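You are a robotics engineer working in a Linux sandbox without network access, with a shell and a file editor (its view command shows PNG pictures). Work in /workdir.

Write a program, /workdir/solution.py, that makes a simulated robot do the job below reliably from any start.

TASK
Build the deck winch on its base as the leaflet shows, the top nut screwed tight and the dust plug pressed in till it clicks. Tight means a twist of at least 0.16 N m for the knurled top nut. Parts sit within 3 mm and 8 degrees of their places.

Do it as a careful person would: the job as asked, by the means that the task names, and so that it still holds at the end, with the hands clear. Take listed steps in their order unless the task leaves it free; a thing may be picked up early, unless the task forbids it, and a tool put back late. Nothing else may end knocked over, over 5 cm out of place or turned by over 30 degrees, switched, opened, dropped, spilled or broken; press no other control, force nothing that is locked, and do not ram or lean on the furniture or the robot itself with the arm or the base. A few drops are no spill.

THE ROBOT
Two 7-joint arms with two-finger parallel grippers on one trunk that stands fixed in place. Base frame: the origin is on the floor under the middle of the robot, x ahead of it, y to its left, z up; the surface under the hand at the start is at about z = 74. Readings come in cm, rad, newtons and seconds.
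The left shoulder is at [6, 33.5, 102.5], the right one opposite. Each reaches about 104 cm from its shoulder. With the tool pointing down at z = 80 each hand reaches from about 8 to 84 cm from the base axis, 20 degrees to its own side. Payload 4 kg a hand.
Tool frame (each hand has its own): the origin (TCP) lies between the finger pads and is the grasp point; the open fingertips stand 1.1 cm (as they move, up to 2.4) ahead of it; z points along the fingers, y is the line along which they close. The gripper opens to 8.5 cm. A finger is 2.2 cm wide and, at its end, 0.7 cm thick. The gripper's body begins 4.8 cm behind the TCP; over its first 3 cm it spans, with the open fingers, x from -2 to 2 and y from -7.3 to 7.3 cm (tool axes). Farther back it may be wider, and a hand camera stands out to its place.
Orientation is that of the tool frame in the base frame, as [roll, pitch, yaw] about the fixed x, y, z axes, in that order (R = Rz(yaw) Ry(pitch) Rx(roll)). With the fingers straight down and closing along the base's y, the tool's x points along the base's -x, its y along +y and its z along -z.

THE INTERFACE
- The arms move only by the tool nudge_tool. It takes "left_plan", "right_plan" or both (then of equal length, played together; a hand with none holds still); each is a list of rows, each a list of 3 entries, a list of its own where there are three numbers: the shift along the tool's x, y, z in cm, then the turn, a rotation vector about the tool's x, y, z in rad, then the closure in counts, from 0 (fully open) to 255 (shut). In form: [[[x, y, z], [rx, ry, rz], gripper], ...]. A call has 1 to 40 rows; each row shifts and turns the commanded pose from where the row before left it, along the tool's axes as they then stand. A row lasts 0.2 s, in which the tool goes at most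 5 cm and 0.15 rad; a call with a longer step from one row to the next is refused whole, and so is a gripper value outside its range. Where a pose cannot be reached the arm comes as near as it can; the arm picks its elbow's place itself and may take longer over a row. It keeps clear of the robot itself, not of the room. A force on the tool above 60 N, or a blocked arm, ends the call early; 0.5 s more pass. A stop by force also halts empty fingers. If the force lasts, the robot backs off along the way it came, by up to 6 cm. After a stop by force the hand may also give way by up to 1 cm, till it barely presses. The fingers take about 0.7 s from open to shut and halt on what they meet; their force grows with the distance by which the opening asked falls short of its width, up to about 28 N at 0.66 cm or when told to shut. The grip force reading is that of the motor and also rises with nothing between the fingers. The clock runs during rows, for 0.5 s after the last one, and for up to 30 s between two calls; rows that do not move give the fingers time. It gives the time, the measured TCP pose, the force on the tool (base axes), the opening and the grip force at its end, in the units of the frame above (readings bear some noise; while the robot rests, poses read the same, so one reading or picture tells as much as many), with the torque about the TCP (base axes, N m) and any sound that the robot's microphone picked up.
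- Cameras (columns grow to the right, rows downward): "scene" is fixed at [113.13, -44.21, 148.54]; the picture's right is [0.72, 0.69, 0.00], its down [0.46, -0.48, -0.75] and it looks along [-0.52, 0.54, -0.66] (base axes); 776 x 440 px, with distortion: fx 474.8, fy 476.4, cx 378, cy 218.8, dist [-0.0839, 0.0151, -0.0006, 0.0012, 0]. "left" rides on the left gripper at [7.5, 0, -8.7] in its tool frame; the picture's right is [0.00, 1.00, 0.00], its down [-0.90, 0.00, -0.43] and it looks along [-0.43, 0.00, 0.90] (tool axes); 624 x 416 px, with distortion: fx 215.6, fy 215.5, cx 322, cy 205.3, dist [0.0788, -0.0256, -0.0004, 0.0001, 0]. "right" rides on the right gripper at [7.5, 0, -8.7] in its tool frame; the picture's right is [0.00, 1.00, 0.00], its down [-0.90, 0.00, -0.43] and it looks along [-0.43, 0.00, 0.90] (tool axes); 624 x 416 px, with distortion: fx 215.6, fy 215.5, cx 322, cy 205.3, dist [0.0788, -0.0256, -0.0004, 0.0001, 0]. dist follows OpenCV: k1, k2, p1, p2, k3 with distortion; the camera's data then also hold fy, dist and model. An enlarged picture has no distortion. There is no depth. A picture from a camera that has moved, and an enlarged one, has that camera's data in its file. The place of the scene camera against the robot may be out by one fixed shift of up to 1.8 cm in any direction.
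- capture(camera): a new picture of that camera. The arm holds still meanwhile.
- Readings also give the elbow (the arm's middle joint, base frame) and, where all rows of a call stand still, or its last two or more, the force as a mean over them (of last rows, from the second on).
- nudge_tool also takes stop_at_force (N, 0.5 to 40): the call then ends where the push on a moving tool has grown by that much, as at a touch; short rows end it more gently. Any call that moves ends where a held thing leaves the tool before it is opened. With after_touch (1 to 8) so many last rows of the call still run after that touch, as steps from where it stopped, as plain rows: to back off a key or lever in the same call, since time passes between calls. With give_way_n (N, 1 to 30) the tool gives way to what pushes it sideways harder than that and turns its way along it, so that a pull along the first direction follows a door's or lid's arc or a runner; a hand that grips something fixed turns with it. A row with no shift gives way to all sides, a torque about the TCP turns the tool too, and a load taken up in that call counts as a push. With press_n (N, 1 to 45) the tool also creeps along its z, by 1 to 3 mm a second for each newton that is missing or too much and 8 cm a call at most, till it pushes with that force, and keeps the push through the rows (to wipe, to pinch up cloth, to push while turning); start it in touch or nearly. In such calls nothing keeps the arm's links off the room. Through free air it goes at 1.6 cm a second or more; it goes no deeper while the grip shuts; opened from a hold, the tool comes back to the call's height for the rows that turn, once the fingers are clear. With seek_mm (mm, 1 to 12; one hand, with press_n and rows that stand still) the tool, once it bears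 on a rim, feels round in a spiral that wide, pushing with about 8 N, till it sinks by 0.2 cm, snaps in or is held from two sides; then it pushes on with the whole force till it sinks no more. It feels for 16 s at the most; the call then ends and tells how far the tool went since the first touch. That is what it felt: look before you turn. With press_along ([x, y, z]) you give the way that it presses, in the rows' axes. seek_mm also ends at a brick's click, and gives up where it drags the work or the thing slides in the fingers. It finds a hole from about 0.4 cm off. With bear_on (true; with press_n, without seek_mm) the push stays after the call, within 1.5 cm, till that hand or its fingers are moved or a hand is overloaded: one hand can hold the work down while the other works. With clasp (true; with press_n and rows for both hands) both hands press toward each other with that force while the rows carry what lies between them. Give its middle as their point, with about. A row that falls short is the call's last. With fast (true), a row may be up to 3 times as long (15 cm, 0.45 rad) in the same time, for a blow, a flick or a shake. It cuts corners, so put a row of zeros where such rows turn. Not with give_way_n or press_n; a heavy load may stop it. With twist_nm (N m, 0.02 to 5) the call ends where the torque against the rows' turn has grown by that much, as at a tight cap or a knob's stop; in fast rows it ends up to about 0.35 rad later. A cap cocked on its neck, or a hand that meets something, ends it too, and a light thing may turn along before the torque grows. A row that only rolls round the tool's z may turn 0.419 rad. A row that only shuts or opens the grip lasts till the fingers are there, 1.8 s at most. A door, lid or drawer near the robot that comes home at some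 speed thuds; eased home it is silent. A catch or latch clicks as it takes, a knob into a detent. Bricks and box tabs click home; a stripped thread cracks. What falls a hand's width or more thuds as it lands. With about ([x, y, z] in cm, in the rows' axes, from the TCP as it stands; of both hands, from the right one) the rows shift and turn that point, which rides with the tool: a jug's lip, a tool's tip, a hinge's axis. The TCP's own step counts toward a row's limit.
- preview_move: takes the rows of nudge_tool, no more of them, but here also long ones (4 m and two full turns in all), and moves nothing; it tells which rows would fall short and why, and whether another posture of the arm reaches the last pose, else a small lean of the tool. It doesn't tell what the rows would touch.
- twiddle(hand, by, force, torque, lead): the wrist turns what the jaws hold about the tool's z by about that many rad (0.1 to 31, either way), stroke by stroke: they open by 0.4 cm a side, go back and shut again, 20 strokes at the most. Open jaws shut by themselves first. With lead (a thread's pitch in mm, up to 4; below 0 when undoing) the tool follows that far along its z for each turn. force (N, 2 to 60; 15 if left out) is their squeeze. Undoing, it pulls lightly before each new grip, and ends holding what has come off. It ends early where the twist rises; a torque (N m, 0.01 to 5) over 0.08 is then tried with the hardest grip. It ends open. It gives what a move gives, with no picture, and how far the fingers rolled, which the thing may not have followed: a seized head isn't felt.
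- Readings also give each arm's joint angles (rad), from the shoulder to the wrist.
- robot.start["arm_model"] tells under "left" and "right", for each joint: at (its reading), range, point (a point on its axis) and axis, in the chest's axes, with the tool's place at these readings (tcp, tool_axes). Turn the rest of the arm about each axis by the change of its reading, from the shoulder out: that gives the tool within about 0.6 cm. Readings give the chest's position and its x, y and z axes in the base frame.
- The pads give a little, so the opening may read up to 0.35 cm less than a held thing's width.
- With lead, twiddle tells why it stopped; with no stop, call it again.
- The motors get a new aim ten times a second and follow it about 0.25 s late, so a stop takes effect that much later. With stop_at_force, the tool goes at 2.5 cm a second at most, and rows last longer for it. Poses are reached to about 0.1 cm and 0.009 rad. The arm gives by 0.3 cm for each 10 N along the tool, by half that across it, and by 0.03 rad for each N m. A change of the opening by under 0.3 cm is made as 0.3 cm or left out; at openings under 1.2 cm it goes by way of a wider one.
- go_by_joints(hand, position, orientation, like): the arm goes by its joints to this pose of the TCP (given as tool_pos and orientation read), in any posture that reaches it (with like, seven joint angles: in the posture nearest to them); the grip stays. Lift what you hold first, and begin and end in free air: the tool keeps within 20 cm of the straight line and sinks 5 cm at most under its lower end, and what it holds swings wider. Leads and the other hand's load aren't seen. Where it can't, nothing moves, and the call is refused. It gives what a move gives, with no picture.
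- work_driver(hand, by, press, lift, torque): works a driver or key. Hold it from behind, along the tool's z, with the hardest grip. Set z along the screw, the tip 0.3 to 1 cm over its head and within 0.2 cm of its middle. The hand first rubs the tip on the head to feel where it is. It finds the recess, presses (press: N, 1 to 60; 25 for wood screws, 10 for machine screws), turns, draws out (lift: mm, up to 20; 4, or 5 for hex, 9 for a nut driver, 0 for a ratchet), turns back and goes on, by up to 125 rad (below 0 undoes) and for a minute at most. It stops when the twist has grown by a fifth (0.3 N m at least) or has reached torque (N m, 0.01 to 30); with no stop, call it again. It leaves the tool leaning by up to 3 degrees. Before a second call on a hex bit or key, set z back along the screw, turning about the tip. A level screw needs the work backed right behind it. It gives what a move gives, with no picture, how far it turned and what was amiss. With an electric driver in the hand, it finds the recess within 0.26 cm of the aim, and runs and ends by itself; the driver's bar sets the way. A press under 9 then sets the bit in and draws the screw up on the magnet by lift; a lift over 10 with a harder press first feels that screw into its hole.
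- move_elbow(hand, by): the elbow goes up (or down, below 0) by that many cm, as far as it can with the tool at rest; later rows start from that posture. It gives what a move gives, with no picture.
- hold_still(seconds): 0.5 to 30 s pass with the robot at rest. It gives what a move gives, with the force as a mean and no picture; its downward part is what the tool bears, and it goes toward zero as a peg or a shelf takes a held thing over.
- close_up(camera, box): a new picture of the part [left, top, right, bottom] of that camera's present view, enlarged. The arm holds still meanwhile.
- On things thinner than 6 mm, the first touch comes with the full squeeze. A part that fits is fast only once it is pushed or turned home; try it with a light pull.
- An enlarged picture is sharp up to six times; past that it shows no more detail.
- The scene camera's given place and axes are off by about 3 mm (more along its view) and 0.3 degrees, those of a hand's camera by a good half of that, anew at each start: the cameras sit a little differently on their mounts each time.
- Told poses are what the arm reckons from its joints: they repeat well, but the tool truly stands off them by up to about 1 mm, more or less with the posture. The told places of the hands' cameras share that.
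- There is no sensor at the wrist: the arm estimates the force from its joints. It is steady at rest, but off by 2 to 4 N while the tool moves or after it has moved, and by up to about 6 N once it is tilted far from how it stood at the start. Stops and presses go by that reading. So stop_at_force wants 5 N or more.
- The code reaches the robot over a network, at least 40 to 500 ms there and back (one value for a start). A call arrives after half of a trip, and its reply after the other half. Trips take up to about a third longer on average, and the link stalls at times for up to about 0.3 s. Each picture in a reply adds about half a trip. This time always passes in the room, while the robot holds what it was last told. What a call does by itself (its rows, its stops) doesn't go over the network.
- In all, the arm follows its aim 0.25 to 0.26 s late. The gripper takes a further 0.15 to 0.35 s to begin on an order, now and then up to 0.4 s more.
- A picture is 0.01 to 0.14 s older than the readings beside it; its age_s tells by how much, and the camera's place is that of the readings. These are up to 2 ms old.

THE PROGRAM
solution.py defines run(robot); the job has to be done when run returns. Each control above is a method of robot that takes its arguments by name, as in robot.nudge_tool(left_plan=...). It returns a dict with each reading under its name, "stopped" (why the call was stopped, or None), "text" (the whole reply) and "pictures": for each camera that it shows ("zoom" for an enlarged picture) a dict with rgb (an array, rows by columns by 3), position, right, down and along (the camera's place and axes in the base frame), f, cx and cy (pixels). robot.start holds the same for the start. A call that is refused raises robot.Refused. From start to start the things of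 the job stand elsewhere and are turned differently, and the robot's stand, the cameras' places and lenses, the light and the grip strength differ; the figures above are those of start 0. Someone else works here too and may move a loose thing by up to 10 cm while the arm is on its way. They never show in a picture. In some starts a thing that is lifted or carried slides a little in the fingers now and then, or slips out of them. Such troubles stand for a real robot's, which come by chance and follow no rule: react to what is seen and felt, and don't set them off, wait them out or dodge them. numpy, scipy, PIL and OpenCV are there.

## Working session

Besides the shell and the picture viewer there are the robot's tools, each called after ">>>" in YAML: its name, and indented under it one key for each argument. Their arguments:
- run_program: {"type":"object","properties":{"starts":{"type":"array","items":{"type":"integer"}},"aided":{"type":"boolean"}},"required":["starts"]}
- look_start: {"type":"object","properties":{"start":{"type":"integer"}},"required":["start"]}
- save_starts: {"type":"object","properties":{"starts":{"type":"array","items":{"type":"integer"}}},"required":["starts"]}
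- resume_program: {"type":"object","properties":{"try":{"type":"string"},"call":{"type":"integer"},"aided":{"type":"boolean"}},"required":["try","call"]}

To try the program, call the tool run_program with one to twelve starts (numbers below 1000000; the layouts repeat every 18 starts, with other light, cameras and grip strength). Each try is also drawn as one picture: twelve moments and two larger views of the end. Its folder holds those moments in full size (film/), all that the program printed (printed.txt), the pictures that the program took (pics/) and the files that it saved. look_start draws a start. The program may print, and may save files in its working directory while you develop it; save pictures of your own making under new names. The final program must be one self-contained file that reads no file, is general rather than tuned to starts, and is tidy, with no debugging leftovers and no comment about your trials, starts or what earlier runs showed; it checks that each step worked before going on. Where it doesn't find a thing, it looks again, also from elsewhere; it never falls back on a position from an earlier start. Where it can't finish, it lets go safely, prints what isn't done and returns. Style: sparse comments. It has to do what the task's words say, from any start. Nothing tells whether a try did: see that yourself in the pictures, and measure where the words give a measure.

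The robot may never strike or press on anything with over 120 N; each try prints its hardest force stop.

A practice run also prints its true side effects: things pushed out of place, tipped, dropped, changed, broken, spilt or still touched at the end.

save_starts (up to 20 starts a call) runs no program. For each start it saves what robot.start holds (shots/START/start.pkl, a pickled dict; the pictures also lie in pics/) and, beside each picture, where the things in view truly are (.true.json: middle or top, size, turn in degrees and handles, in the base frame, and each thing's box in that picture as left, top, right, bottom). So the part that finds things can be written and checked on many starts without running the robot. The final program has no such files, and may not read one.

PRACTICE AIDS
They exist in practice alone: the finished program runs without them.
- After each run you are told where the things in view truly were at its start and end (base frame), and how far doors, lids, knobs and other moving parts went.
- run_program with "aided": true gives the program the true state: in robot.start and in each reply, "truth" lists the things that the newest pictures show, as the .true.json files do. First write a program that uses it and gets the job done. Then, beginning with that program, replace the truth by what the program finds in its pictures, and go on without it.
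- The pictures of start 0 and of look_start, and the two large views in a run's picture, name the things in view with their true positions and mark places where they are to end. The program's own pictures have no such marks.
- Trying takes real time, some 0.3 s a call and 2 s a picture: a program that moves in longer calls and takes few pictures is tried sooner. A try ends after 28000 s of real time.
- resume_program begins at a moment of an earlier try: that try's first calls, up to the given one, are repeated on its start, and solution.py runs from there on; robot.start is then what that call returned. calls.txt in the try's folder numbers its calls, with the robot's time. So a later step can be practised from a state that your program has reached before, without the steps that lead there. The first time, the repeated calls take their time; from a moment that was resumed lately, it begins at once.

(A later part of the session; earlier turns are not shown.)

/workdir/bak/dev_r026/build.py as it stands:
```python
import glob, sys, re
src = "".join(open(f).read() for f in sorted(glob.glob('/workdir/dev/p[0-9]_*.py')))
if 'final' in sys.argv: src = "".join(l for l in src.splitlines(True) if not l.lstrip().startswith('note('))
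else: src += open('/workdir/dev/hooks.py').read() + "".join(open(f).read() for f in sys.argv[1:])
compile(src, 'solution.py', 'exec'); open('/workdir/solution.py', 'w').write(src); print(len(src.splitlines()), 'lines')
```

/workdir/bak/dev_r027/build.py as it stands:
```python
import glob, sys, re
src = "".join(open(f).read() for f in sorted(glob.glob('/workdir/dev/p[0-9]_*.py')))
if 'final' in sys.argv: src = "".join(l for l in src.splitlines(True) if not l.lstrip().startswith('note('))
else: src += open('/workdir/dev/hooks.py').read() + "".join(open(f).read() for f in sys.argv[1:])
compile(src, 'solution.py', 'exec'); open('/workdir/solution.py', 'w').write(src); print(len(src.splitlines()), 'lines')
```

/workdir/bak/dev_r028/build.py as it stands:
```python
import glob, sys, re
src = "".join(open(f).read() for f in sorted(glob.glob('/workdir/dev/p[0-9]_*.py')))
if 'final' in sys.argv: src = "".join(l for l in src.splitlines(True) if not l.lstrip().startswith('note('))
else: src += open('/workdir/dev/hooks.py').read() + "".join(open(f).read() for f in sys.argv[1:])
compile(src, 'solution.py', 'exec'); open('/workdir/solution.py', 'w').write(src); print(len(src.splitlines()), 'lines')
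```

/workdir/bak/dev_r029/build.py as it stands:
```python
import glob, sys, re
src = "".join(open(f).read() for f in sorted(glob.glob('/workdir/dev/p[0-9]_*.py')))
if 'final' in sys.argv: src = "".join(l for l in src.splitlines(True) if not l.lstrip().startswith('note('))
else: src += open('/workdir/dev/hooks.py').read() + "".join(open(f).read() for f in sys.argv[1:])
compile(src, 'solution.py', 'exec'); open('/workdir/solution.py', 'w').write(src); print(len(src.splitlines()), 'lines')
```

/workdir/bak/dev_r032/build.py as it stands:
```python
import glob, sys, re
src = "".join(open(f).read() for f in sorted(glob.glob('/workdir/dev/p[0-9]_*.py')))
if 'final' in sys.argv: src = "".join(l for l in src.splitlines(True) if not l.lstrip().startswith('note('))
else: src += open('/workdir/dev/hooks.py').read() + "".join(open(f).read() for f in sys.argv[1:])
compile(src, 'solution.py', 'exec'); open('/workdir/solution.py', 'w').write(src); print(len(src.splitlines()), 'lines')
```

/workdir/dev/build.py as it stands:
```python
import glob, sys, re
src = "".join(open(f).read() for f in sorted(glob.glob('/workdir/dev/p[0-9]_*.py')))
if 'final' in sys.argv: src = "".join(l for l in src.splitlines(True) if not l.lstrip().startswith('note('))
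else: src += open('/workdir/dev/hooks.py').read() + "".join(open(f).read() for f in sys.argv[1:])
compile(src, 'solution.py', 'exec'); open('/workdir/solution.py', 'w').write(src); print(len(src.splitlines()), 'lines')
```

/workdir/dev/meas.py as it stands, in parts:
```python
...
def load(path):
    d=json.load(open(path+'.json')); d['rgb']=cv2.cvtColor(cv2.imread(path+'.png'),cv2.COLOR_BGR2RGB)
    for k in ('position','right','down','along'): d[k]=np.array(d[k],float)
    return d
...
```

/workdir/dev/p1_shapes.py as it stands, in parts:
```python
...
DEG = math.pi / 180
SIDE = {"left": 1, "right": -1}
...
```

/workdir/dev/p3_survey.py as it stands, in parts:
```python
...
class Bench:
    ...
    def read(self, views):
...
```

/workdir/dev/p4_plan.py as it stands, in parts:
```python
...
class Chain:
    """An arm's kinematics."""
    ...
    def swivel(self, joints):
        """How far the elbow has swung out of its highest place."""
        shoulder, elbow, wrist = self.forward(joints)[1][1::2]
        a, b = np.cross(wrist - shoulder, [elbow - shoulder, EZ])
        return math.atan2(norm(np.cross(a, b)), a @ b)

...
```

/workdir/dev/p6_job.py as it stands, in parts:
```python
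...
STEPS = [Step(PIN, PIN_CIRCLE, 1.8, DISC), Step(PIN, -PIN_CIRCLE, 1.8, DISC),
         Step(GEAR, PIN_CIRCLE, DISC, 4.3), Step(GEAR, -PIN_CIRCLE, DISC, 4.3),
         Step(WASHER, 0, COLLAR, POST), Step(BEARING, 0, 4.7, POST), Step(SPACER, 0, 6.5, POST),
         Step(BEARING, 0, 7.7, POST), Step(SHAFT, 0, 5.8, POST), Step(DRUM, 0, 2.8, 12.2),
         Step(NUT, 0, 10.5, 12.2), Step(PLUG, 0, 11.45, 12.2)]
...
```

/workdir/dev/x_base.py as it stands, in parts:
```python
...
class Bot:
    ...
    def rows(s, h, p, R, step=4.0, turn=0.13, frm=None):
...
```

>>> run_program:
  starts: [112,113,114,115,116,117,118,119,120,121,122,123]

```text
start 112: the program ran to its end; ended at 707 s after 300 calls; force stops 0; side effects: none; picture: runs/032_start112/film.png
truly, at the start (base frame, cm): gear pin middle [54.3, -6.0, 75.2], turned 109.0 degrees; winch gear middle [78.6, 10.1, 74.6], turned -14.0 degrees; roller bearing middle [62.1, 26.9, 74.9], turned 69.0 degrees; gear pin middle [74.2, -8.9, 75.2], turned -10.0 degrees; winch gear middle [72.3, 17.9, 74.6], turned 5.0 degrees; roller bearing middle [44.9, 26.1, 74.9], turned -118.0 degrees; thrust washer middle [63.3, 17.9, 75.0], turned -91.0 degrees; bearing spacer middle [58.5, 0.4, 74.6], turned -63.0 degrees; winch drum middle [59.5, -36.2, 77.5], turned 87.0 degrees; drive shaft middle [56.3, -20.7, 77.2], turned -155.0 degrees; knurled top nut middle [49.7, -11.1, 74.7], turned 100.0 degrees; dust plug middle [78.0, 24.2, 74.9], turned 175.0 degrees
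truly, at the end (base frame, cm): roller bearing middle [62.0, -12.0, 79.6], turned 69.0 degrees; gear pin middle [62.0, -8.9, 77.0], turned -85.0 degrees; winch gear middle [62.1, -8.9, 77.3], turned 5.0 degrees; roller bearing middle [62.0, -12.0, 82.6], turned -73.0 degrees; thrust washer middle [62.1, -12.0, 78.5], turned -166.0 degrees; bearing spacer middle [61.9, -12.0, 81.1], turned -63.0 degrees; winch drum middle [62.0, -12.0, 80.3], turned 85.0 degrees; drive shaft middle [62.0, -12.0, 83.0], turned -155.0 degrees; knurled top nut middle [62.0, -12.0, 84.6], turned 70.0 degrees; dust plug middle [62.0, -12.0, 86.3], turned 175.0 degrees
Trouble: the drum left the fingers.
The winch is built.

start 113: the program ran to its end; ended at 640 s after 253 calls; force stops 0; side effects: none; picture: runs/032_start113/film.png
truly, at the start (base frame, cm): gear pin middle [52.5, 17.1, 75.2], turned -134.0 degrees; winch gear middle [72.6, 25.6, 74.6], turned 64.0 degrees; roller bearing middle [67.2, -4.5, 74.9], turned -132.0 degrees; gear pin middle [56.4, 17.7, 75.2], turned 28.0 degrees; winch gear middle [58.9, -19.9, 74.6], turned -84.0 degrees; roller bearing middle [86.6, -4.2, 74.9], turned -94.0 degrees; thrust washer middle [66.4, -13.0, 75.0], turned 87.0 degrees; bearing spacer middle [57.6, 9.8, 74.6], turned 137.0 degrees; winch drum middle [63.3, 47.3, 77.5], turned -161.0 degrees; drive shaft middle [55.8, 1.1, 77.2], turned 81.0 degrees; knurled top nut middle [80.3, 7.9, 74.7], turned 66.0 degrees; dust plug middle [49.6, -11.6, 74.9], turned 56.0 degrees; winch leaflet middle [36.8, 20.2, 87.3], turned 91.0 degrees; glove box middle [29.0, -33.0, 77.0], turned 93.0 degrees
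truly, at the end (base frame, cm): winch gear middle [68.1, 20.1, 77.3], turned 63.0 degrees; roller bearing middle [68.0, 17.0, 79.6], turned -131.0 degrees; winch gear middle [67.9, 13.9, 77.3], turned -84.0 degrees; roller bearing middle [68.0, 17.0, 82.6], turned -94.0 degrees; thrust washer middle [68.1, 17.0, 78.5], turned 27.0 degrees; bearing spacer middle [68.0, 17.0, 81.1], turned 137.0 degrees; winch drum middle [68.1, 17.1, 80.3], turned -161.0 degrees; drive shaft middle [68.0, 17.0, 83.0], turned 82.0 degrees; knurled top nut middle [68.0, 17.0, 84.6], turned 66.0 degrees; dust plug middle [68.0, 17.0, 86.3], turned 56.0 degrees; glove box middle [29.0, -33.0, 77.0], turned 93.0 degrees; winch leaflet middle [36.8, 20.2, 87.3], turned 91.0 degrees; screw box middle [29.0, 69.0, 76.9], turned 84.0 degrees; screw box middle [29.0, -71.0, 76.5], turned 95.0 degrees
The winch is built.

start 114: the program ran to its end; ended at 632 s after 276 calls; force stops 0; side effects: none; picture: runs/032_start114/film.png
truly, at the start (base frame, cm): gear pin middle [75.1, 6.0, 75.2], turned 47.0 degrees; winch gear middle [63.9, 30.6, 74.6], turned -83.0 degrees; roller bearing middle [43.4, 11.2, 74.9], turned -136.0 degrees; gear pin middle [72.2, 14.4, 75.2], turned -10.0 degrees; winch gear middle [45.6, -2.4, 74.6], turned -34.0 degrees; roller bearing middle [46.9, 19.2, 74.9], turned -33.0 degrees; thrust washer middle [64.0, 18.0, 75.0], turned -90.0 degrees; bearing spacer middle [66.2, 11.8, 74.6], turned 158.0 degrees; winch drum middle [62.1, -47.4, 77.5], turned -4.0 degrees; drive shaft middle [47.7, -13.1, 77.2], turned -144.0 degrees; knurled top nut middle [54.2, -30.4, 74.7], turned 102.0 degrees; dust plug middle [70.6, -8.6, 74.9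], turned -133.0 degrees
truly, at the end (base frame, cm): gear pin middle [62.0, -15.1, 77.1], turned 63.0 degrees; winch gear middle [62.0, -15.0, 77.3], turned -83.0 degrees; gear pin middle [62.0, -8.9, 77.0], turned -25.0 degrees; roller bearing middle [62.0, -12.0, 82.6], turned -17.0 degrees; thrust washer middle [62.0, -12.0, 78.5], turned -165.0 degrees; bearing spacer middle [62.0, -12.0, 81.1], turned 158.0 degrees; winch drum middle [62.0, -11.9, 80.3], turned -4.0 degrees; drive shaft middle [62.0, -12.0, 83.0], turned -144.0 degrees; knurled top nut middle [62.0, -12.0, 84.6], turned 105.0 degrees; dust plug middle [62.0, -12.0, 86.3], turned -133.0 degrees
The winch is built.

start 115: the program ran to its end; ended at 667 s after 250 calls; force stops 0; side effects: none; picture: runs/032_start115/film.png
truly, at the start (base frame, cm): gear pin middle [51.0, -11.9, 75.2], turned -36.0 degrees; winch gear middle [61.7, -0.3, 74.6], turned 11.0 degrees; roller bearing middle [44.1, 21.0, 74.9], turned 117.0 degrees; gear pin middle [67.5, -3.2, 75.2], turned 109.0 degrees; winch gear middle [76.2, -4.2, 74.6], turned 157.0 degrees; roller bearing middle [79.2, 19.1, 74.9], turned -158.0 degrees; thrust washer middle [63.9, 18.1, 75.0], turned -88.0 degrees; bearing spacer middle [46.0, -1.7, 74.6], turned 78.0 degrees; winch drum middle [56.5, -35.0, 77.5], turned -68.0 degrees; drive shaft middle [65.1, -20.5, 77.2], turned 25.0 degrees; knurled top nut middle [78.8, -20.3, 74.7], turned -138.0 degrees; dust plug middle [48.6, 13.1, 74.9], turned -58.0 degrees
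truly, at the end (base frame, cm): gear pin middle [62.0, -8.9, 77.0], turned -36.0 degrees; winch gear middle [62.0, -8.9, 77.3], turned -18.0 degrees; roller bearing middle [62.1, -12.0, 82.6], turned 116.0 degrees; gear pin middle [62.0, -15.1, 77.0], turned 109.0 degrees; winch gear middle [62.1, -15.1, 77.3], turned -99.0 degrees; roller bearing middle [62.0, -12.0, 79.6], turned -157.0 degrees; thrust washer middle [62.0, -12.0, 78.5], turned -163.0 degrees; bearing spacer middle [62.0, -12.0, 81.1], turned 78.0 degrees; winch drum middle [62.1, -12.0, 80.3], turned -68.0 degrees; drive shaft middle [62.0, -12.0, 83.0], turned 25.0 degrees; knurled top nut middle [62.0, -12.0, 84.6], turned -149.0 degrees; dust plug middle [62.0, -12.0, 86.3], turned -58.0 degrees
The winch is built.

start 116: the program ran to its end; ended at 654 s after 273 calls; force stops 0; side effects: none; picture: runs/032_start116/film.png
truly, at the start (base frame, cm): gear pin middle [68.1, 4.9, 75.2], turned 123.0 degrees; winch gear middle [81.2, 10.4, 74.6], turned 93.0 degrees; roller bearing middle [45.6, 15.9, 74.9], turned -131.0 degrees; gear pin middle [54.5, -11.8, 75.2], turned -163.0 degrees; winch gear middle [57.8, -3.2, 74.6], turned -26.0 degrees; roller bearing middle [48.8, 2.3, 74.9], turned 48.0 degrees; thrust washer middle [64.0, 18.0, 75.0], turned -90.0 degrees; bearing spacer middle [73.6, 5.9, 74.6], turned -32.0 degrees; winch drum middle [57.1, -26.5, 77.5], turned 52.0 degrees; drive shaft middle [69.7, -14.9, 77.2], turned 105.0 degrees; knurled top nut middle [47.0, -7.4, 74.7], turned 108.0 degrees; dust plug middle [64.3, 8.2, 74.9], turned 110.0 degrees; winch leaflet middle [87.1, -23.2, 87.3], turned -77.0 degrees
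truly, at the end (base frame, cm): gear pin middle [62.0, -9.0, 77.0], turned 124.0 degrees; winch gear middle [62.1, -15.1, 77.3], turned 137.0 degrees; gear pin middle [62.0, -15.1, 77.0], turned -74.0 degrees; winch gear middle [62.0, -9.0, 77.3], turned 154.0 degrees; roller bearing middle [62.0, -12.0, 79.6], turned 48.0 degrees; thrust washer middle [62.0, -12.0, 78.5], turned -165.0 degrees; bearing spacer middle [62.1, -12.0, 81.1], turned -31.0 degrees; winch drum middle [62.0, -11.9, 80.3], turned 52.0 degrees; drive shaft middle [62.0, -12.0, 83.0], turned 105.0 degrees; knurled top nut middle [62.0, -12.0, 84.6], turned 109.0 degrees; dust plug middle [62.0, -12.0, 86.3], turned 111.0 degrees
The winch is built.

start 117: the program ran to its end; ended at 622 s after 266 calls; force stops 0; side effects: none; picture: runs/032_start117/film.png
truly, at the start (base frame, cm): gear pin middle [62.9, 5.8, 75.2], turned 114.0 degrees; winch gear middle [62.9, 36.1, 74.6], turned -79.0 degrees; roller bearing middle [45.4, 25.8, 74.9], turned 144.0 degrees; gear pin middle [66.0, -13.2, 75.2], turned -29.0 degrees; winch gear middle [41.6, 9.2, 74.6], turned 143.0 degrees; roller bearing middle [72.9, 0.6, 74.9], turned 48.0 degrees; thrust washer middle [64.0, 28.0, 75.0], turned -90.0 degrees; bearing spacer middle [76.7, -10.0, 74.6], turned -38.0 degrees; winch drum middle [62.9, -27.2, 77.5], turned 176.0 degrees; drive shaft middle [63.8, -17.5, 77.2], turned -123.0 degrees; knurled top nut middle [50.1, -6.2, 74.7], turned -43.0 degrees; dust plug middle [66.1, 18.9, 74.9], turned -15.0 degrees
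truly, at the end (base frame, cm): gear pin middle [62.0, 1.1, 77.0], turned 115.0 degrees; winch gear middle [61.9, 1.0, 77.3], turned -78.0 degrees; roller bearing middle [62.1, -2.1, 79.6], turned 146.0 degrees; gear pin middle [62.0, -5.1, 77.0], turned 166.0 degrees; roller bearing middle [62.0, -2.0, 82.6], turned 48.0 degrees; thrust washer middle [62.0, -2.1, 78.5], turned -165.0 degrees; bearing spacer middle [62.0, -2.0, 81.1], turned -36.0 degrees; winch drum middle [62.0, -2.0, 80.3], turned 180.0 degrees; drive shaft middle [62.0, -2.0, 83.0], turned -123.0 degrees; knurled top nut middle [62.0, -2.0, 84.6], turned -44.0 degrees; dust plug middle [62.0, -2.0, 86.3], turned -15.0 degrees
The winch is built.

start 118: the program ran to its end; ended at 574 s after 313 calls; force stops 0; side effects: none; picture: runs/032_start118/film.png
truly, at the start (base frame, cm): gear pin middle [57.7, -29.2, 75.2], turned 125.0 degrees; winch gear middle [86.7, -29.7, 74.6], turned 135.0 degrees; roller bearing middle [80.0, -8.2, 74.9], turned 18.0 degrees; gear pin middle [60.0, 5.6, 75.2], turned -33.0 degrees; winch gear middle [74.0, -36.3, 74.6], turned 115.0 degrees; roller bearing middle [57.3, -14.1, 74.9], turned -63.0 degrees; thrust washer middle [66.0, -28.0, 75.0], turned 90.0 degrees; bearing spacer middle [45.6, -31.1, 74.6], turned -116.0 degrees; winch drum middle [62.7, 35.6, 77.5], turned -107.0 degrees; drive shaft middle [53.6, 6.9, 77.2], turned 23.0 degrees; knurled top nut middle [47.9, 24.9, 74.7], turned -16.0 degrees; dust plug middle [65.2, -21.7, 74.9], turned 135.0 degrees; winch leaflet middle [34.8, -1.6, 87.3], turned 84.0 degrees; glove box middle [29.0, -48.0, 77.0], turned 93.0 degrees
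truly, at the end (base frame, cm): gear pin middle [57.7, -29.2, 75.2], turned 125.0 degrees; winch gear middle [86.7, -29.7, 74.6], turned 135.0 degrees; roller bearing middle [80.0, -8.2, 74.9], turned 18.0 degrees; gear pin middle [60.0, 5.6, 75.2], turned -33.0 degrees; winch gear middle [74.0, -36.3, 74.6], turned 115.0 degrees; roller bearing middle [57.3, -14.1, 74.9], turned -63.0 degrees; thrust washer middle [66.0, -28.0, 75.0], turned 90.0 degrees; bearing spacer middle [45.6, -31.1, 74.6], turned -116.0 degrees; winch drum middle [62.7, 35.6, 77.5], turned -107.0 degrees; drive shaft middle [53.6, 6.9, 77.2], turned 23.0 degrees; knurled top nut middle [47.9, 24.9, 74.7], turned -16.0 degrees; dust plug middle [65.2, -21.7, 74.9], turned 135.0 degrees; glove box middle [29.0, -48.0, 77.0], turned 93.0 degrees; screw box middle [29.0, 54.0, 76.9], turned 84.0 degrees; pu glue bottle middle [39.0, 83.0, 82.0], turned 100.0 degrees
Trouble: the right arm fell short.
Trouble: the right arm fell short.
Trouble: the right arm fell short.
Trouble: the right arm fell short.
Trouble: the right arm fell short.
Trouble: the right arm fell short.
Trouble: the right arm fell short.
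Trouble: the right arm fell short.
Trouble: the right arm fell short.
Trouble: the right arm fell short.
Trouble: the right arm fell short.
Trouble: the right arm fell short.
Trouble: the right arm fell short.
Trouble: the right arm fell short.
Gave up. Not done: gear pin, gear pin, gear, gear, thrust washer, roller bearing, bearing spacer, roller bearing, drive shaft, drum, top nut, dust plug.

start 119: the program ran to its end; ended at 632 s after 286 calls; force stops 0; side effects: none; picture: runs/032_start119/film.png
truly, at the start (base frame, cm): gear pin middle [33.4, 1.9, 75.2], turned 60.0 degrees; winch gear middle [71.8, 17.2, 74.6], turned -16.0 degrees; roller bearing middle [62.8, 10.3, 74.9], turned -97.0 degrees; gear pin middle [48.2, 12.4, 75.2], turned -71.0 degrees; winch gear middle [56.9, -16.8, 74.6], turned 148.0 degrees; roller bearing middle [74.4, -23.3, 74.9], turned 149.0 degrees; thrust washer middle [59.0, 23.0, 75.0], turned -90.0 degrees; bearing spacer middle [71.9, -3.9, 74.6], turned 142.0 degrees; winch drum middle [63.5, -38.1, 77.5], turned -111.0 degrees; drive shaft middle [63.1, -21.9, 77.2], turned 40.0 degrees; knurled top nut middle [56.3, -25.8, 74.7], turned 134.0 degrees; dust plug middle [53.9, 1.6, 74.9], turned -32.0 degrees
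truly, at the end (base frame, cm): gear pin middle [57.0, -3.9, 77.0], turned 60.0 degrees; winch gear middle [57.1, -10.2, 77.3], turned -2.0 degrees; roller bearing middle [57.0, -7.0, 79.6], turned -97.0 degrees; winch gear middle [57.1, -3.9, 77.3], turned -31.0 degrees; roller bearing middle [57.0, -6.9, 82.6], turned 150.0 degrees; thrust washer middle [57.0, -7.0, 78.5], turned -165.0 degrees; bearing spacer middle [57.0, -6.9, 81.1], turned 142.0 degrees; winch drum middle [57.0, -6.9, 80.3], turned -111.0 degrees; drive shaft middle [57.0, -7.1, 83.0], turned 40.0 degrees; knurled top nut middle [57.0, -7.0, 84.6], turned 134.0 degrees; dust plug middle [57.0, -7.1, 86.3], turned -33.0 degrees
Trouble: the jaws did not get the bearing spacer.
The winch is built.

start 120: the program ran to its end; ended at 603 s after 256 calls; force stops 0; side effects: none; picture: runs/032_start120/film.png
truly, at the start (base frame, cm): gear pin middle [33.2, 10.8, 75.2], turned -1.0 degrees; winch gear middle [64.5, 1.5, 74.6], turned -107.0 degrees; roller bearing middle [70.6, -5.3, 74.9], turned 31.0 degrees; gear pin middle [45.8, -8.5, 75.2], turned -67.0 degrees; winch gear middle [60.4, 8.1, 74.6], turned 129.0 degrees; roller bearing middle [68.2, -14.3, 74.9], turned 164.0 degrees; thrust washer middle [59.0, 23.0, 75.0], turned -90.0 degrees; bearing spacer middle [38.8, -11.7, 74.6], turned 2.0 degrees; winch drum middle [54.7, -37.2, 77.5], turned -156.0 degrees; drive shaft middle [70.4, -23.4, 77.2], turned -24.0 degrees; knurled top nut middle [69.2, -42.6, 74.7], turned 19.0 degrees; dust plug middle [53.3, 15.9, 75.0], turned 17.0 degrees
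truly, at the end (base frame, cm): winch gear middle [57.0, -10.1, 77.3], turned -92.0 degrees; roller bearing middle [57.0, -6.9, 82.6], turned 30.0 degrees; gear pin middle [57.0, -4.0, 77.1], turned -68.0 degrees; winch gear middle [57.1, -4.0, 77.3], turned 129.0 degrees; roller bearing middle [57.0, -7.0, 79.6], turned 165.0 degrees; thrust washer middle [57.0, -7.0, 78.5], turned -165.0 degrees; bearing spacer middle [57.0, -6.9, 81.1], turned 2.0 degrees; winch drum middle [57.0, -6.9, 80.3], turned -155.0 degrees; drive shaft middle [57.0, -7.0, 83.0], turned -40.0 degrees; knurled top nut middle [57.0, -7.0, 84.6], turned 15.0 degrees; dust plug middle [57.0, -7.0, 86.3], turned 15.0 degrees
The winch is built.

start 121: the program ran to its end; ended at 665 s after 263 calls; force stops 0; side effects: none; picture: runs/032_start121/film.png
truly, at the start (base frame, cm): gear pin middle [41.1, 7.9, 75.2], turned -149.0 degrees; winch gear middle [68.4, 10.7, 74.6], turned 44.0 degrees; roller bearing middle [79.3, 2.7, 74.9], turned -120.0 degrees; gear pin middle [48.2, 11.2, 75.2], turned -133.0 degrees; winch gear middle [78.5, 36.6, 74.6], turned 77.0 degrees; roller bearing middle [53.2, 7.2, 74.9], turned -119.0 degrees; thrust washer middle [64.0, 28.0, 75.0], turned -90.0 degrees; bearing spacer middle [39.6, 21.3, 74.6], turned 39.0 degrees; winch drum middle [47.7, -8.6, 77.5], turned -116.0 degrees; drive shaft middle [78.6, -26.7, 77.2], turned -60.0 degrees; knurled top nut middle [63.1, -13.8, 74.7], turned 173.0 degrees; dust plug middle [37.5, 6.9, 74.9], turned 4.0 degrees
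truly, at the end (base frame, cm): winch gear middle [62.0, 1.1, 77.3], turned 44.0 degrees; roller bearing middle [62.1, -2.0, 82.6], turned -119.0 degrees; winch gear middle [62.0, -5.2, 77.3], turned 91.0 degrees; roller bearing middle [62.1, -2.0, 79.6], turned -120.0 degrees; thrust washer middle [62.0, -2.0, 78.5], turned -165.0 degrees; bearing spacer middle [62.0, -2.1, 81.1], turned -22.0 degrees; winch drum middle [62.1, -2.0, 80.3], turned -117.0 degrees; drive shaft middle [62.0, -2.0, 83.0], turned -61.0 degrees; knurled top nut middle [62.0, -2.0, 84.6], turned 159.0 degrees; dust plug middle [62.0, -2.0, 86.3], turned 4.0 degrees
The winch is built.

start 122: the program ran to its end; ended at 613 s after 261 calls; force stops 0; side effects: none; picture: runs/032_start122/film.png
truly, at the start (base frame, cm): gear pin middle [69.7, -27.9, 75.2], turned 33.0 degrees; winch gear middle [64.9, -8.7, 74.6], turned 158.0 degrees; roller bearing middle [91.3, -6.2, 74.9], turned -15.0 degrees; gear pin middle [63.7, 20.5, 75.2], turned 100.0 degrees; winch gear middle [82.2, 9.4, 74.6], turned -157.0 degrees; roller bearing middle [52.0, 0.4, 74.9], turned -118.0 degrees; thrust washer middle [66.0, -18.0, 75.0], turned 90.0 degrees; bearing spacer middle [58.6, -19.6, 74.6], turned 159.0 degrees; winch drum middle [59.7, 40.0, 77.5], turned -115.0 degrees; drive shaft middle [66.3, 26.6, 77.2], turned -7.0 degrees; knurled top nut middle [54.6, 7.8, 74.7], turned 51.0 degrees; dust plug middle [62.4, 1.4, 74.9], turned 146.0 degrees; winch leaflet middle [37.6, 16.3, 87.3], turned 89.0 degrees; glove box middle [29.0, -38.0, 77.0], turned 93.0 degrees
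truly, at the end (base frame, cm): gear pin middle [68.0, 8.9, 77.1], turned 34.0 degrees; winch gear middle [68.1, 15.2, 77.3], turned 158.0 degrees; roller bearing middle [68.1, 12.0, 82.6], turned -16.0 degrees; gear pin middle [68.0, 15.1, 77.1], turned 100.0 degrees; winch gear middle [68.0, 8.8, 77.3], turned -112.0 degrees; roller bearing middle [68.1, 12.0, 79.6], turned -118.0 degrees; thrust washer middle [68.1, 12.0, 78.5], turned 150.0 degrees; bearing spacer middle [68.1, 12.0, 81.1], turned 148.0 degrees; winch drum middle [68.1, 12.0, 80.3], turned -114.0 degrees; drive shaft middle [68.0, 12.0, 83.0], turned -7.0 degrees; knurled top nut middle [68.0, 12.0, 84.6], turned 43.0 degrees; dust plug middle [68.0, 12.0, 86.3], turned 146.0 degrees; glove box middle [29.0, -38.0, 77.0], turned 93.0 degrees; screw box middle [29.0, 64.0, 76.9], turned 84.0 degrees; winch leaflet middle [37.6, 16.3, 87.3], turned 89.0 degrees; screw box middle [29.0, -76.0, 76.5], turned 95.0 degrees
The winch is built.

start 123: the program ran to its end; ended at 632 s after 292 calls; force stops 0; side effects: none; picture: runs/032_start123/film.png
truly, at the start (base frame, cm): gear pin middle [61.2, 19.7, 75.2], turned -12.0 degrees; winch gear middle [66.7, 4.7, 74.6], turned -111.0 degrees; roller bearing middle [67.3, 24.9, 74.9], turned 15.0 degrees; gear pin middle [46.4, -10.4, 75.2], turned -13.0 degrees; winch gear middle [72.0, -16.1, 74.6], turned 170.0 degrees; roller bearing middle [53.2, -7.1, 74.9], turned -163.0 degrees; thrust washer middle [59.0, 12.9, 75.0], turned -91.0 degrees; bearing spacer middle [68.2, -23.8, 74.6], turned -109.0 degrees; winch drum middle [60.5, -43.3, 77.5], turned -3.0 degrees; drive shaft middle [48.5, -18.1, 77.2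], turned -161.0 degrees; knurled top nut middle [41.3, -19.4, 74.7], turned -128.0 degrees; dust plug middle [42.1, -4.6, 74.9], turned 94.0 degrees
truly, at the end (base frame, cm): roller bearing middle [57.0, -17.0, 82.6], turned 15.0 degrees; gear pin middle [57.0, -14.0, 77.0], turned -13.0 degrees; winch gear middle [57.0, -14.0, 77.3], turned 125.0 degrees; roller bearing middle [57.0, -17.0, 79.6], turned -163.0 degrees; thrust washer middle [57.1, -17.1, 78.5], turned 0.0 degrees; bearing spacer middle [57.0, -17.1, 81.1], turned -120.0 degrees; winch drum middle [57.0, -17.0, 80.3], turned -3.0 degrees; drive shaft middle [57.0, -17.0, 83.0], turned -161.0 degrees; knurled top nut middle [57.0, -17.0, 84.6], turned -128.0 degrees; dust plug middle [57.0, -17.0, 86.3], turned 101.0 degrees
Trouble: the jaws did not get the bearing spacer.
The winch is built.
```

```bash
cd /workdir; ls runs/032_start118 runs/032_start118/film; head -70 runs/032_start118/calls.txt | tr '\n' ';' | cut -c1-2200; ls runs/032_start118/pics | head -40 | tr '\n' ' '
```

```text
runs/032_start118:
calls.txt
film
film.png
pics
printed.txt
solution.py

runs/032_start118/film:
00_0s.png
01_23s.png
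02_47s.png
03_82s.png
04_110s.png
05_144s.png
06_185s.png
07_230s.png
08_291s.png
09_387s.png
10_481s.png
11_574s.png
1 2.7 s nudge_tool;2 5.6 s nudge_tool;3 6.9 s move_elbow;4 9.8 s nudge_tool;5 10.2 s close_up;6 10.9 s capture;7 11.5 s close_up;8 15.0 s nudge_tool;9 15.4 s capture;10 16.0 s close_up;11 22.9 s nudge_tool;12 23.2 s capture;13 23.8 s close_up;14 27.2 s nudge_tool;15 27.6 s capture;16 28.2 s close_up;17 32.8 s nudge_tool;18 35.9 s nudge_tool;19 36.3 s close_up;20 36.9 s capture;21 37.4 s close_up;22 41.0 s nudge_tool;23 41.3 s capture;24 42.0 s close_up;25 44.0 s nudge_tool;26 47.2 s nudge_tool;27 48.6 s move_elbow;28 51.5 s nudge_tool;29 51.9 s capture;30 52.5 s close_up;31 56.0 s nudge_tool;32 56.3 s capture;33 56.9 s close_up;34 63.8 s nudge_tool;35 64.2 s capture;36 64.7 s close_up;37 68.2 s nudge_tool;38 68.6 s capture;39 69.1 s close_up;40 73.8 s nudge_tool;41 76.9 s nudge_tool;42 77.3 s capture;43 77.9 s close_up;44 81.3 s nudge_tool;45 81.8 s capture;46 82.4 s close_up;47 84.2 s nudge_tool;48 87.4 s nudge_tool;49 89.0 s move_elbow;50 91.9 s nudge_tool;51 92.3 s capture;52 92.9 s close_up;53 96.4 s nudge_tool;54 96.7 s capture;55 97.3 s close_up;56 104.2 s nudge_tool;57 104.6 s capture;58 105.1 s close_up;59 108.6 s nudge_tool;60 109.2 s capture;61 109.7 s close_up;62 114.3 s nudge_tool;63 117.3 s nudge_tool;64 117.7 s capture;65 118.3 s close_up;66 121.7 s nudge_tool;67 122.1 s capture;68 122.6 s close_up;69 124.9 s nudge_tool;70 127.8 s nudge_tool;
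000_left.json 000_left.png 000_right.json 000_right.png 000_scene.json 000_scene.png 006_zoom.json 006_zoom.png 007_left.json 007_left.png 009_zoom.json 009_zoom.png 011_left.json 011_left.png 012_zoom.json 012_zoom.png 016_left.json 016_left.png 017_zoom.json 017_zoom.png 019_left.json 019_left.png 020_zoom.json 020_zoom.png 025_zoom.json 025_zoom.png 026_right.json 026_right.png 027_zoom.json 027_zoom.png 030_right.json 030_right.png 031_zoom.json 031_zoom.png 037_left.json 037_left.png 038_zoom.json 038_zoom.png 041_left.json 041_left.png 
```

View /workdir/runs/032_start118/film.png

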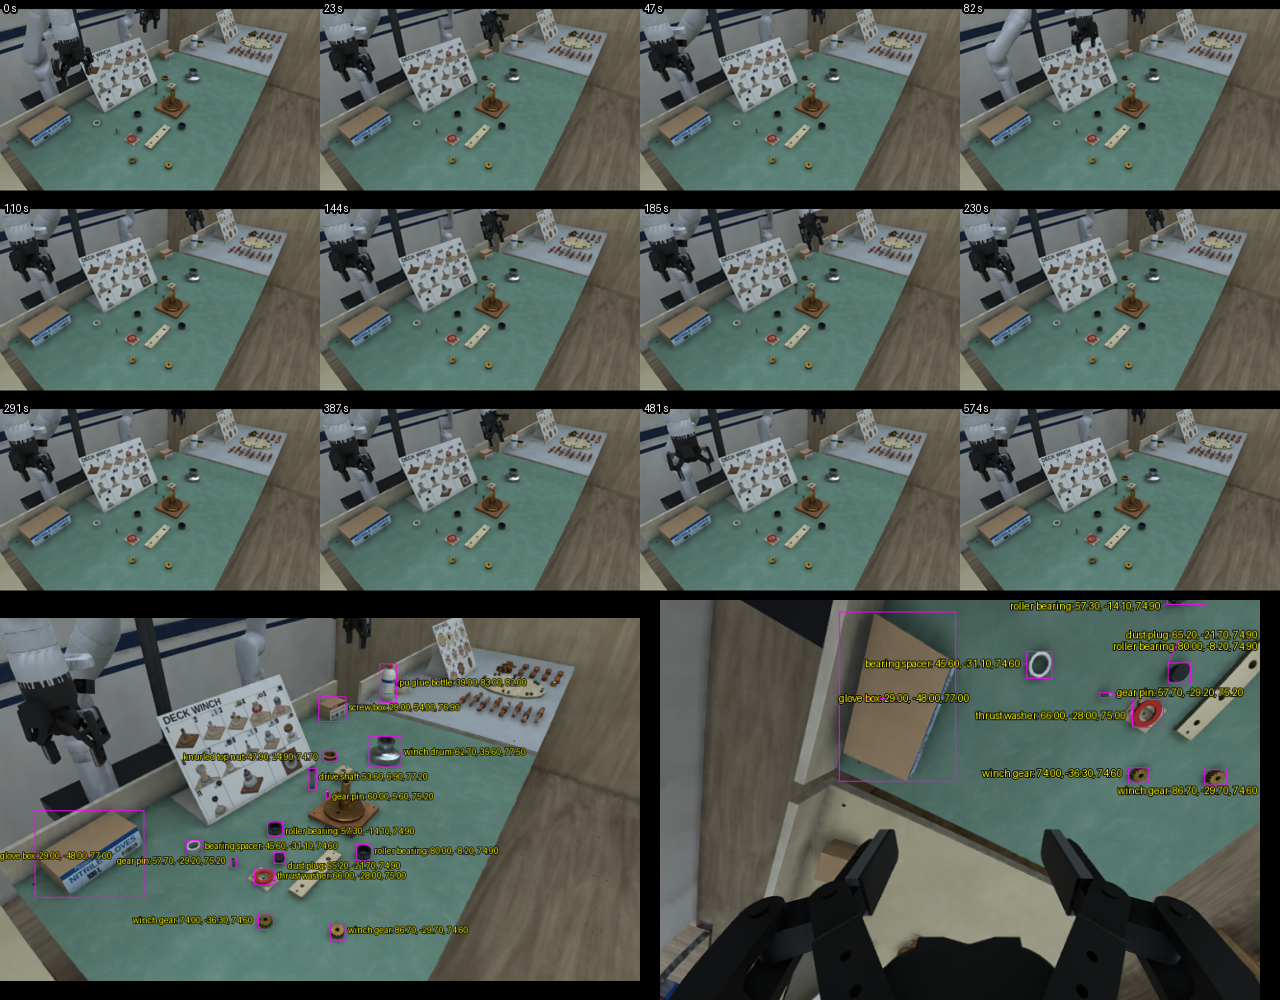

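```bash
cd /workdir; cat > dev/h_survey.py <<'E'
# practice only: the survey alone
PATIENCE = 2
del STEPS[:]
E
python3 dev/build.py dev/h_survey.py
```

```text
1875 lines
```

>>> run_program:
  starts: [118]

```text
start 118: the program ran to its end; ended at 89 s after 49 calls; force stops 0; side effects: none; picture: runs/033_start118/film.png
truly, at the start (base frame, cm): gear pin middle [57.7, -29.2, 75.2], turned 125.0 degrees; winch gear middle [86.7, -29.7, 74.6], turned 135.0 degrees; roller bearing middle [80.0, -8.2, 74.9], turned 18.0 degrees; gear pin middle [60.0, 5.6, 75.2], turned -33.0 degrees; winch gear middle [74.0, -36.3, 74.6], turned 115.0 degrees; roller bearing middle [57.3, -14.1, 74.9], turned -63.0 degrees; thrust washer middle [66.0, -28.0, 75.0], turned 90.0 degrees; bearing spacer middle [45.6, -31.1, 74.6], turned -116.0 degrees; winch drum middle [62.7, 35.6, 77.5], turned -107.0 degrees; drive shaft middle [53.6, 6.9, 77.2], turned 23.0 degrees; knurled top nut middle [47.9, 24.9, 74.7], turned -16.0 degrees; dust plug middle [65.2, -21.7, 74.9], turned 135.0 degrees; winch leaflet middle [34.8, -1.6, 87.3], turned 84.0 degrees; glove box middle [29.0, -48.0, 77.0], turned 93.0 degrees
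truly, at the end (base frame, cm): gear pin middle [57.7, -29.2, 75.2], turned 125.0 degrees; winch gear middle [86.7, -29.7, 74.6], turned 135.0 degrees; roller bearing middle [80.0, -8.2, 74.9], turned 18.0 degrees; gear pin middle [60.0, 5.6, 75.2], turned -33.0 degrees; winch gear middle [74.0, -36.3, 74.6], turned 115.0 degrees; roller bearing middle [57.3, -14.1, 74.9], turned -63.0 degrees; thrust washer middle [66.0, -28.0, 75.0], turned 90.0 degrees; bearing spacer middle [45.6, -31.1, 74.6], turned -116.0 degrees; winch drum middle [62.7, 35.6, 77.5], turned -107.0 degrees; drive shaft middle [53.6, 6.9, 77.2], turned 23.0 degrees; knurled top nut middle [47.9, 24.9, 74.7], turned -16.0 degrees; dust plug middle [65.2, -21.7, 74.9], turned 135.0 degrees; glove box middle [29.0, -48.0, 77.0], turned 93.0 degrees; screw box middle [29.0, 54.0, 76.9], turned 84.0 degrees; pu glue bottle middle [39.0, 83.0, 82.0], turned 100.0 degrees
Trouble: the right arm fell short.
Trouble: the right arm fell short.
Gave up. Not done: .
```

```bash
cd /workdir; cat > tmp/t101.py <<'E'
exec(open('/workdir/dev/off.py').read())
import gzip
np.set_printoptions(precision=2,suppress=True,linewidth=200)
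d='/workdir/runs/'+sys.argv[1]; log=pickle.load(open(d+'/log.pkl','rb')); st,_=pickle.load(gzip.open(d+'/snaps.pkl.gz'))
ch=Chain(st,'right'); print('range',ch.low,ch.high); print('start',st['right_tool_pos'],st['right_orientation'],st['right_joint angles'],st['chest position'], 'spin',ch.spin)
for i,(n,k,r,p) in enumerate(log[:int(sys.argv[2])],1):
    if 'right_plan' in k or k.get('hand')=='right':
        j=np.array(r['right_joint angles']); print(i,n,len(k.get('right_plan',[])),np.array(r['right_tool_pos']),np.array(r['right_orientation']),j,'sw %.0f'%(ch.swivel(j)/DEG),r['stopped'],{a:r[a] for a in r if 'reach' in a})
E
python3 tmp/t101.py 033_start118 49; cat runs/033_start118/notes.txt | cut -c1-250;  python3 tmp/t101.py 029_start70 30
```

```text
range [-3.05 -2.2  -3.05  0.03 -3.05 -2.04 -3.05] [3.05 2.2  3.05 2.53 3.05 2.04 3.05]
start [50.37, -36.63, 104.72] [-3.142, 0.002, -3.14] [0.635, 0.49, 1.152, 1.477, -0.449, 1.463, -2.621] [-0.01, -0.0, 102.46] spin 1.0
2 nudge_tool 10 [ 41.93 -47.01 105.98] [3.14 0.   2.09] [ 0.61  0.7   1.8   1.64 -0.68  1.66 -3.01] sw 60 None {}
3 move_elbow 0 [ 41.97 -47.01 106.  ] [3.14 0.   2.09] [ 0.62  0.66  1.76  1.63 -0.65  1.63 -3.05] sw 57 None {'right hand out of reach, approached as far as the arm can': 'row 1'}
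18 nudge_tool 10 [ 45.49 -36.97 105.98] [-3.14 -0.    2.7 ] [ 0.86  0.66  1.71  1.6  -0.65  1.63 -2.74] sw 56 None {}
22 nudge_tool 12 [ 45.53 -12.05 106.07] [ 3.14 -0.   -3.14] [ 1.29  0.75  1.64  1.44 -0.76  1.72 -2.9 ] sw 61 None {}
25 nudge_tool 29 [ 47.46 -12.13 105.95] [ 3.14 -0.04  2.79] [ 1.14  1.01  1.94  1.35 -1.06  2.05 -3.06] sw 88 None {'right hand out of reach, approached as far as the arm can': 'row 5 (row 5: joint 6, 7 at its end (1 is at the shoulder); short by 0.7 cm and 0.122 rad)'}
26 nudge_tool 11 [ 41.91 -47.06 105.99] [ 3.14 -0.    2.09] [ 0.57  0.8   1.91  1.63 -0.77  1.77 -2.91] sw 70 None {}
27 move_elbow 0 [ 41.93 -47.03 105.99] [ 3.14 -0.    2.09] [ 0.61  0.69  1.79  1.63 -0.68  1.66 -3.02] sw 60 None {'right hand out of reach, approached as far as the arm can': 'row 1'}
41 nudge_tool 10 [ 47.48 -32.99 105.97] [3.14 0.   2.71] [ 0.9   0.73  1.73  1.54 -0.72  1.7  -2.8 ] sw 61 None {}
44 nudge_tool 12 [ 47.56  -7.98 105.93] [3.14 0.   3.14] [ 1.25  0.83  1.63  1.3  -0.85  1.79 -2.99] sw 67 None {}
47 nudge_tool 29 [ 48.69  -8.08 105.95] [ 3.14 -0.03  2.94] [ 1.15  1.03  1.91  1.24 -1.11  2.05 -3.05] sw 89 None {'right hand out of reach, approached as far as the arm can': 'row 3 (row 3: joint 6, 7 at its end (1 is at the shoulder); short by 0.3 cm and 0.052 rad)'}
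48 nudge_tool 12 [ 41.89 -46.97 105.98] [ 3.14 -0.    2.09] [ 0.56  0.82  1.93  1.63 -0.78  1.78 -2.89] sw 72 None {}
49 move_elbow 0 [ 41.89 -46.93 105.99] [ 3.14 -0.    2.09] [ 0.62  0.67  1.76  1.63 -0.65  1.64 -3.05] sw 57 None {'right hand out of reach, approached as far as the arm can': 'row 1'}
[3]   * move_elbow None {'right hand out of reach, approached as far as the arm can': 'row 1'}
[3] elbow right 56.63 [ 0.62  0.66  1.76  1.63 -0.65  1.63 -3.05]
[5] calibrate left [-0.11 -0.08  0.27] 0.68
[19] calibrate right [-0.15 -0.03  0.12] 0.78
[25]   * nudge_tool None {'right hand out of reach, approached as far as the arm can': 'row 5 (row 5: joint 6, 7 at its end (1 is at the shoulder); short by 0.7 cm and 0.122 rad)'}
[25] TROUBLE the right arm fell short None
[27]   * move_elbow None {'right hand out of reach, approached as far as the arm can': 'row 1'}
[27] elbow right 59.67 [ 0.61  0.69  1.79  1.63 -0.68  1.66 -3.02]
[47]   * nudge_tool None {'right hand out of reach, approached as far as the arm can': 'row 3 (row 3: joint 6, 7 at its end (1 is at the shoulder); short by 0.3 cm and 0.052 rad)'}
[47] TROUBLE the right arm fell short None
[49]   * move_elbow None {'right hand out of reach, approached as far as the arm can': 'row 1'}
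[49] elbow right 57.25 [ 0.62  0.67  1.76  1.63 -0.65  1.64 -3.05]
[49] clock [89.1]
range [-3.05 -2.2  -3.05  0.03 -3.05 -2.04 -3.05] [3.05 2.2  3.05 2.53 3.05 2.04 3.05]
start [41.75, -19.4, 108.59] [-3.141, 0.002, -3.141] [-0.407, 0.312, -1.044, 1.518, 0.271, 1.464, 2.498] [0.01, 0.01, 102.48] spin 1.0
2 nudge_tool 10 [ 41.98 -47.06 105.99] [ 3.14 -0.01  2.1 ] [-0.91  0.26 -0.68  1.58  0.16  1.36  2.31] sw 12 None {}
17 nudge_tool 10 [ 45.52 -36.95 106.02] [-3.14 -0.    2.7 ] [-0.73  0.33 -0.87  1.54  0.26  1.39  2.55] sw 19 None {}
21 nudge_tool 12 [ 45.47 -12.01 105.9 ] [3.14 0.01 3.14] [-0.1   0.48 -0.95  1.4   0.39  1.46  2.3 ] sw 28 None {}
24 nudge_tool 29 [ 63.02 -12.01 106.04] [ 3.14 -0.43  0.  ] [ 0.41  0.44 -0.06  1.33  0.26  0.99 -0.56] sw 2 None {}
27 nudge_tool 12 [ 63.03 -37.01 106.08] [ 3.14 -0.43  0.  ] [-0.15  0.34 -0.09  1.49 -0.    0.88  0.08] sw 3 None {}
30 nudge_tool 18 [ 42.03 -46.96 106.  ] [ 3.14 -0.    2.1 ] [-0.79  0.23 -0.52  1.58  0.11  1.36  2.35] sw 9 None {}
```

>>> save_starts:
  starts: [1000,1001,1002,1003,1004,1005,1006,1007,1008,1009,1010,1011,1012,1013,1014,1015,1016,1017,1018,1019]

```text
shots/1000: start.pkl, pics/000_scene.true.json, pics/000_right.true.json, pics/000_left.true.json
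shots/1001: start.pkl, pics/000_scene.true.json, pics/000_right.true.json, pics/000_left.true.json
shots/1002: start.pkl, pics/000_scene.true.json, pics/000_right.true.json, pics/000_left.true.json
shots/1003: start.pkl, pics/000_scene.true.json, pics/000_right.true.json, pics/000_left.true.json
shots/1004: start.pkl, pics/000_scene.true.json, pics/000_right.true.json, pics/000_left.true.json
shots/1005: start.pkl, pics/000_scene.true.json, pics/000_right.true.json, pics/000_left.true.json
shots/1006: start.pkl, pics/000_scene.true.json, pics/000_right.true.json, pics/000_left.true.json
shots/1007: start.pkl, pics/000_scene.true.json, pics/000_right.true.json, pics/000_left.true.json
shots/1008: start.pkl, pics/000_scene.true.json, pics/000_right.true.json, pics/000_left.true.json
shots/1009: start.pkl, pics/000_scene.true.json, pics/000_right.true.json, pics/000_left.true.json
shots/1010: start.pkl, pics/000_scene.true.json, pics/000_right.true.json, pics/000_left.true.json
shots/1011: start.pkl, pics/000_scene.true.json, pics/000_right.true.json, pics/000_left.true.json
shots/1012: start.pkl, pics/000_scene.true.json, pics/000_right.true.json, pics/000_left.true.json
shots/1013: start.pkl, pics/000_scene.true.json, pics/000_right.true.json, pics/000_left.true.json
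shots/1014: start.pkl, pics/000_scene.true.json, pics/000_right.true.json, pics/000_left.true.json
shots/1015: start.pkl, pics/000_scene.true.json, pics/000_right.true.json, pics/000_left.true.json
shots/1016: start.pkl, pics/000_scene.true.json, pics/000_right.true.json, pics/000_left.true.json
shots/1017: start.pkl, pics/000_scene.true.json, pics/000_right.true.json, pics/000_left.true.json
shots/1018: start.pkl, pics/000_scene.true.json, pics/000_right.true.json, pics/000_left.true.json
shots/1019: start.pkl, pics/000_scene.true.json, pics/000_right.true.json, pics/000_left.true.json
```

```bash
cd /workdir; cat > tmp/t102.py <<'E'
"""start postures"""
exec(open('/workdir/dev/off.py').read())
import gzip,os
np.set_printoptions(precision=2,suppress=True,linewidth=200)
S={}
for f in glob.glob('runs/0*/snaps.pkl.gz'):
    n=f.split('/')[1]
    if n[:3] in('030','031'): continue
    try: S[int(n.split('start')[1])]=pickle.load(gzip.open(f))[0]
    except Exception as e: pass
for f in glob.glob('shots/*/start.pkl'):
    st=pickle.load(open(f,'rb')); st.pop('pictures'); S[int(f.split('/')[1])]=st
print(len(S)); rows={h:[] for h in SIDE}
for s,st in sorted(S.items()):
    for h in SIDE:
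        ch=Chain(st,h); j=np.array(st[h+'_joint angles']); p=np.array(st[h+'_tool_pos']); o=np.array(st[h+'_orientation']); sw=ch.swivel(j)/DEG
        odd=j[6]<1.8 or sw>38 or abs(j[4])>0.7 or j[1]<0 or j[5]<0 or abs(abs(o[2])-3.14)>0.1 or abs(o[1])>0.1
        if odd: print(s,'L%d'%(s%18),h,p,o,j,'sw %.0f'%sw)
        else: rows[h].append(np.r_[p,j,sw])
for h in SIDE: a=np.array(rows[h]); print(h,len(a),'\n',a.min(0),'\n',np.median(a,0),'\n',a.max(0))
E
python3 tmp/t102.py; df -h /workdir | tail -1
```

```text
79
3 L3 right [ 47.47 -26.44 105.14] [-3.14  0.    3.14] [-0.62  0.58 -1.32  1.49  0.56  1.5   2.45] sw 42
14 L14 left [ 41.09  20.65 108.01] [ 3.14  0.   -3.14] [-0.61  0.48 -1.45  1.56  0.47  1.52  2.29] sw 38
17 L17 left [ 40.07  22.6  113.02] [ 3.14  0.   -3.14] [-0.71  0.45 -1.56  1.46  0.45  1.67  2.34] sw 40
40 L4 right [ 49.31 -22.86 105.48] [-3.14  0.    3.14] [-0.45  0.57 -1.17  1.41  0.52  1.5   2.44] sw 38
46 L10 right [ 45.78 -29.35 106.03] [-3.14  0.   -3.14] [-0.76  0.56 -1.41  1.53  0.56  1.51  2.49] sw 43
57 L3 right [ 46.96 -27.4  108.22] [3.14 0.   3.14] [-0.67  0.61 -1.45  1.43  0.61  1.61  2.42] sw 48
61 L7 right [ 47.78 -25.99 105.96] [-3.14  0.    3.14] [-0.61  0.59 -1.34  1.46  0.58  1.53  2.43] sw 44
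62 L8 right [ 47.85 -25.83 108.45] [-3.14  0.   -3.14] [-0.57  0.53 -1.25  1.39  0.5   1.57  2.51] sw 39
66 L12 right [ 47.38 -26.65 104.35] [3.14 0.   3.14] [-0.62  0.57 -1.29  1.52  0.55  1.47  2.46] sw 40
69 L15 left [ 49.31  22.82 102.55] [ 3.14  0.   -3.14] [-0.48  0.64 -1.25  1.48  0.61  1.46  2.37] sw 43
118 L10 right [ 50.37 -36.63 104.72] [-3.14  0.   -3.14] [ 0.64  0.49  1.15  1.48 -0.45  1.46 -2.62] sw 33
1005 L15 right [ 49.36 -22.86 105.54] [3.14 0.   3.14] [-0.45  0.57 -1.17  1.4   0.52  1.5   2.44] sw 38
1012 L4 right [ 45.04 -30.36 110.41] [ 3.14  0.   -3.14] [-0.8   0.5  -1.41  1.44  0.49  1.61  2.58] sw 40
1013 L5 left [ 44.59  31.15 105.99] [3.14 0.   3.14] [-0.85  0.57 -1.48  1.57  0.57  1.51  2.5 ] sw 44
1015 L7 right [ 45.99 -29.1  109.92] [ 3.14  0.   -3.14] [-0.74  0.57 -1.46  1.42  0.56  1.64  2.48] sw 46
1018 L10 right [ 45.15 -30.35 110.72] [3.14 0.   3.14] [-0.8   0.57 -1.52  1.42  0.57  1.67  2.49] sw 48
left 75 
 [ 39.57   9.31 102.61  -0.51   0.1   -1.29   1.28   0.03   1.3    2.37   2.75] 
 [ 43.56  18.34 107.65  -0.09   0.33  -0.63   1.44   0.18   1.45   2.57  13.82] 
 [ 52.15  27.14 113.24   0.28   0.57  -0.31   1.58   0.42   1.63   2.87  31.36]
right 67 
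 [ 39.18 -26.06 102.4   -0.82   0.24  -1.49   1.24   0.14   1.35   2.41  11.37] 
 [ 43.79 -18.72 107.24  -0.26   0.35  -0.87   1.44   0.27   1.46   2.5   21.32] 
 [ 52.32  -9.41 113.35   0.24   0.57  -0.43   1.57   0.51   1.62   2.6   37.34]
/dev/vda        252G  7.8G   74G  10% /
```

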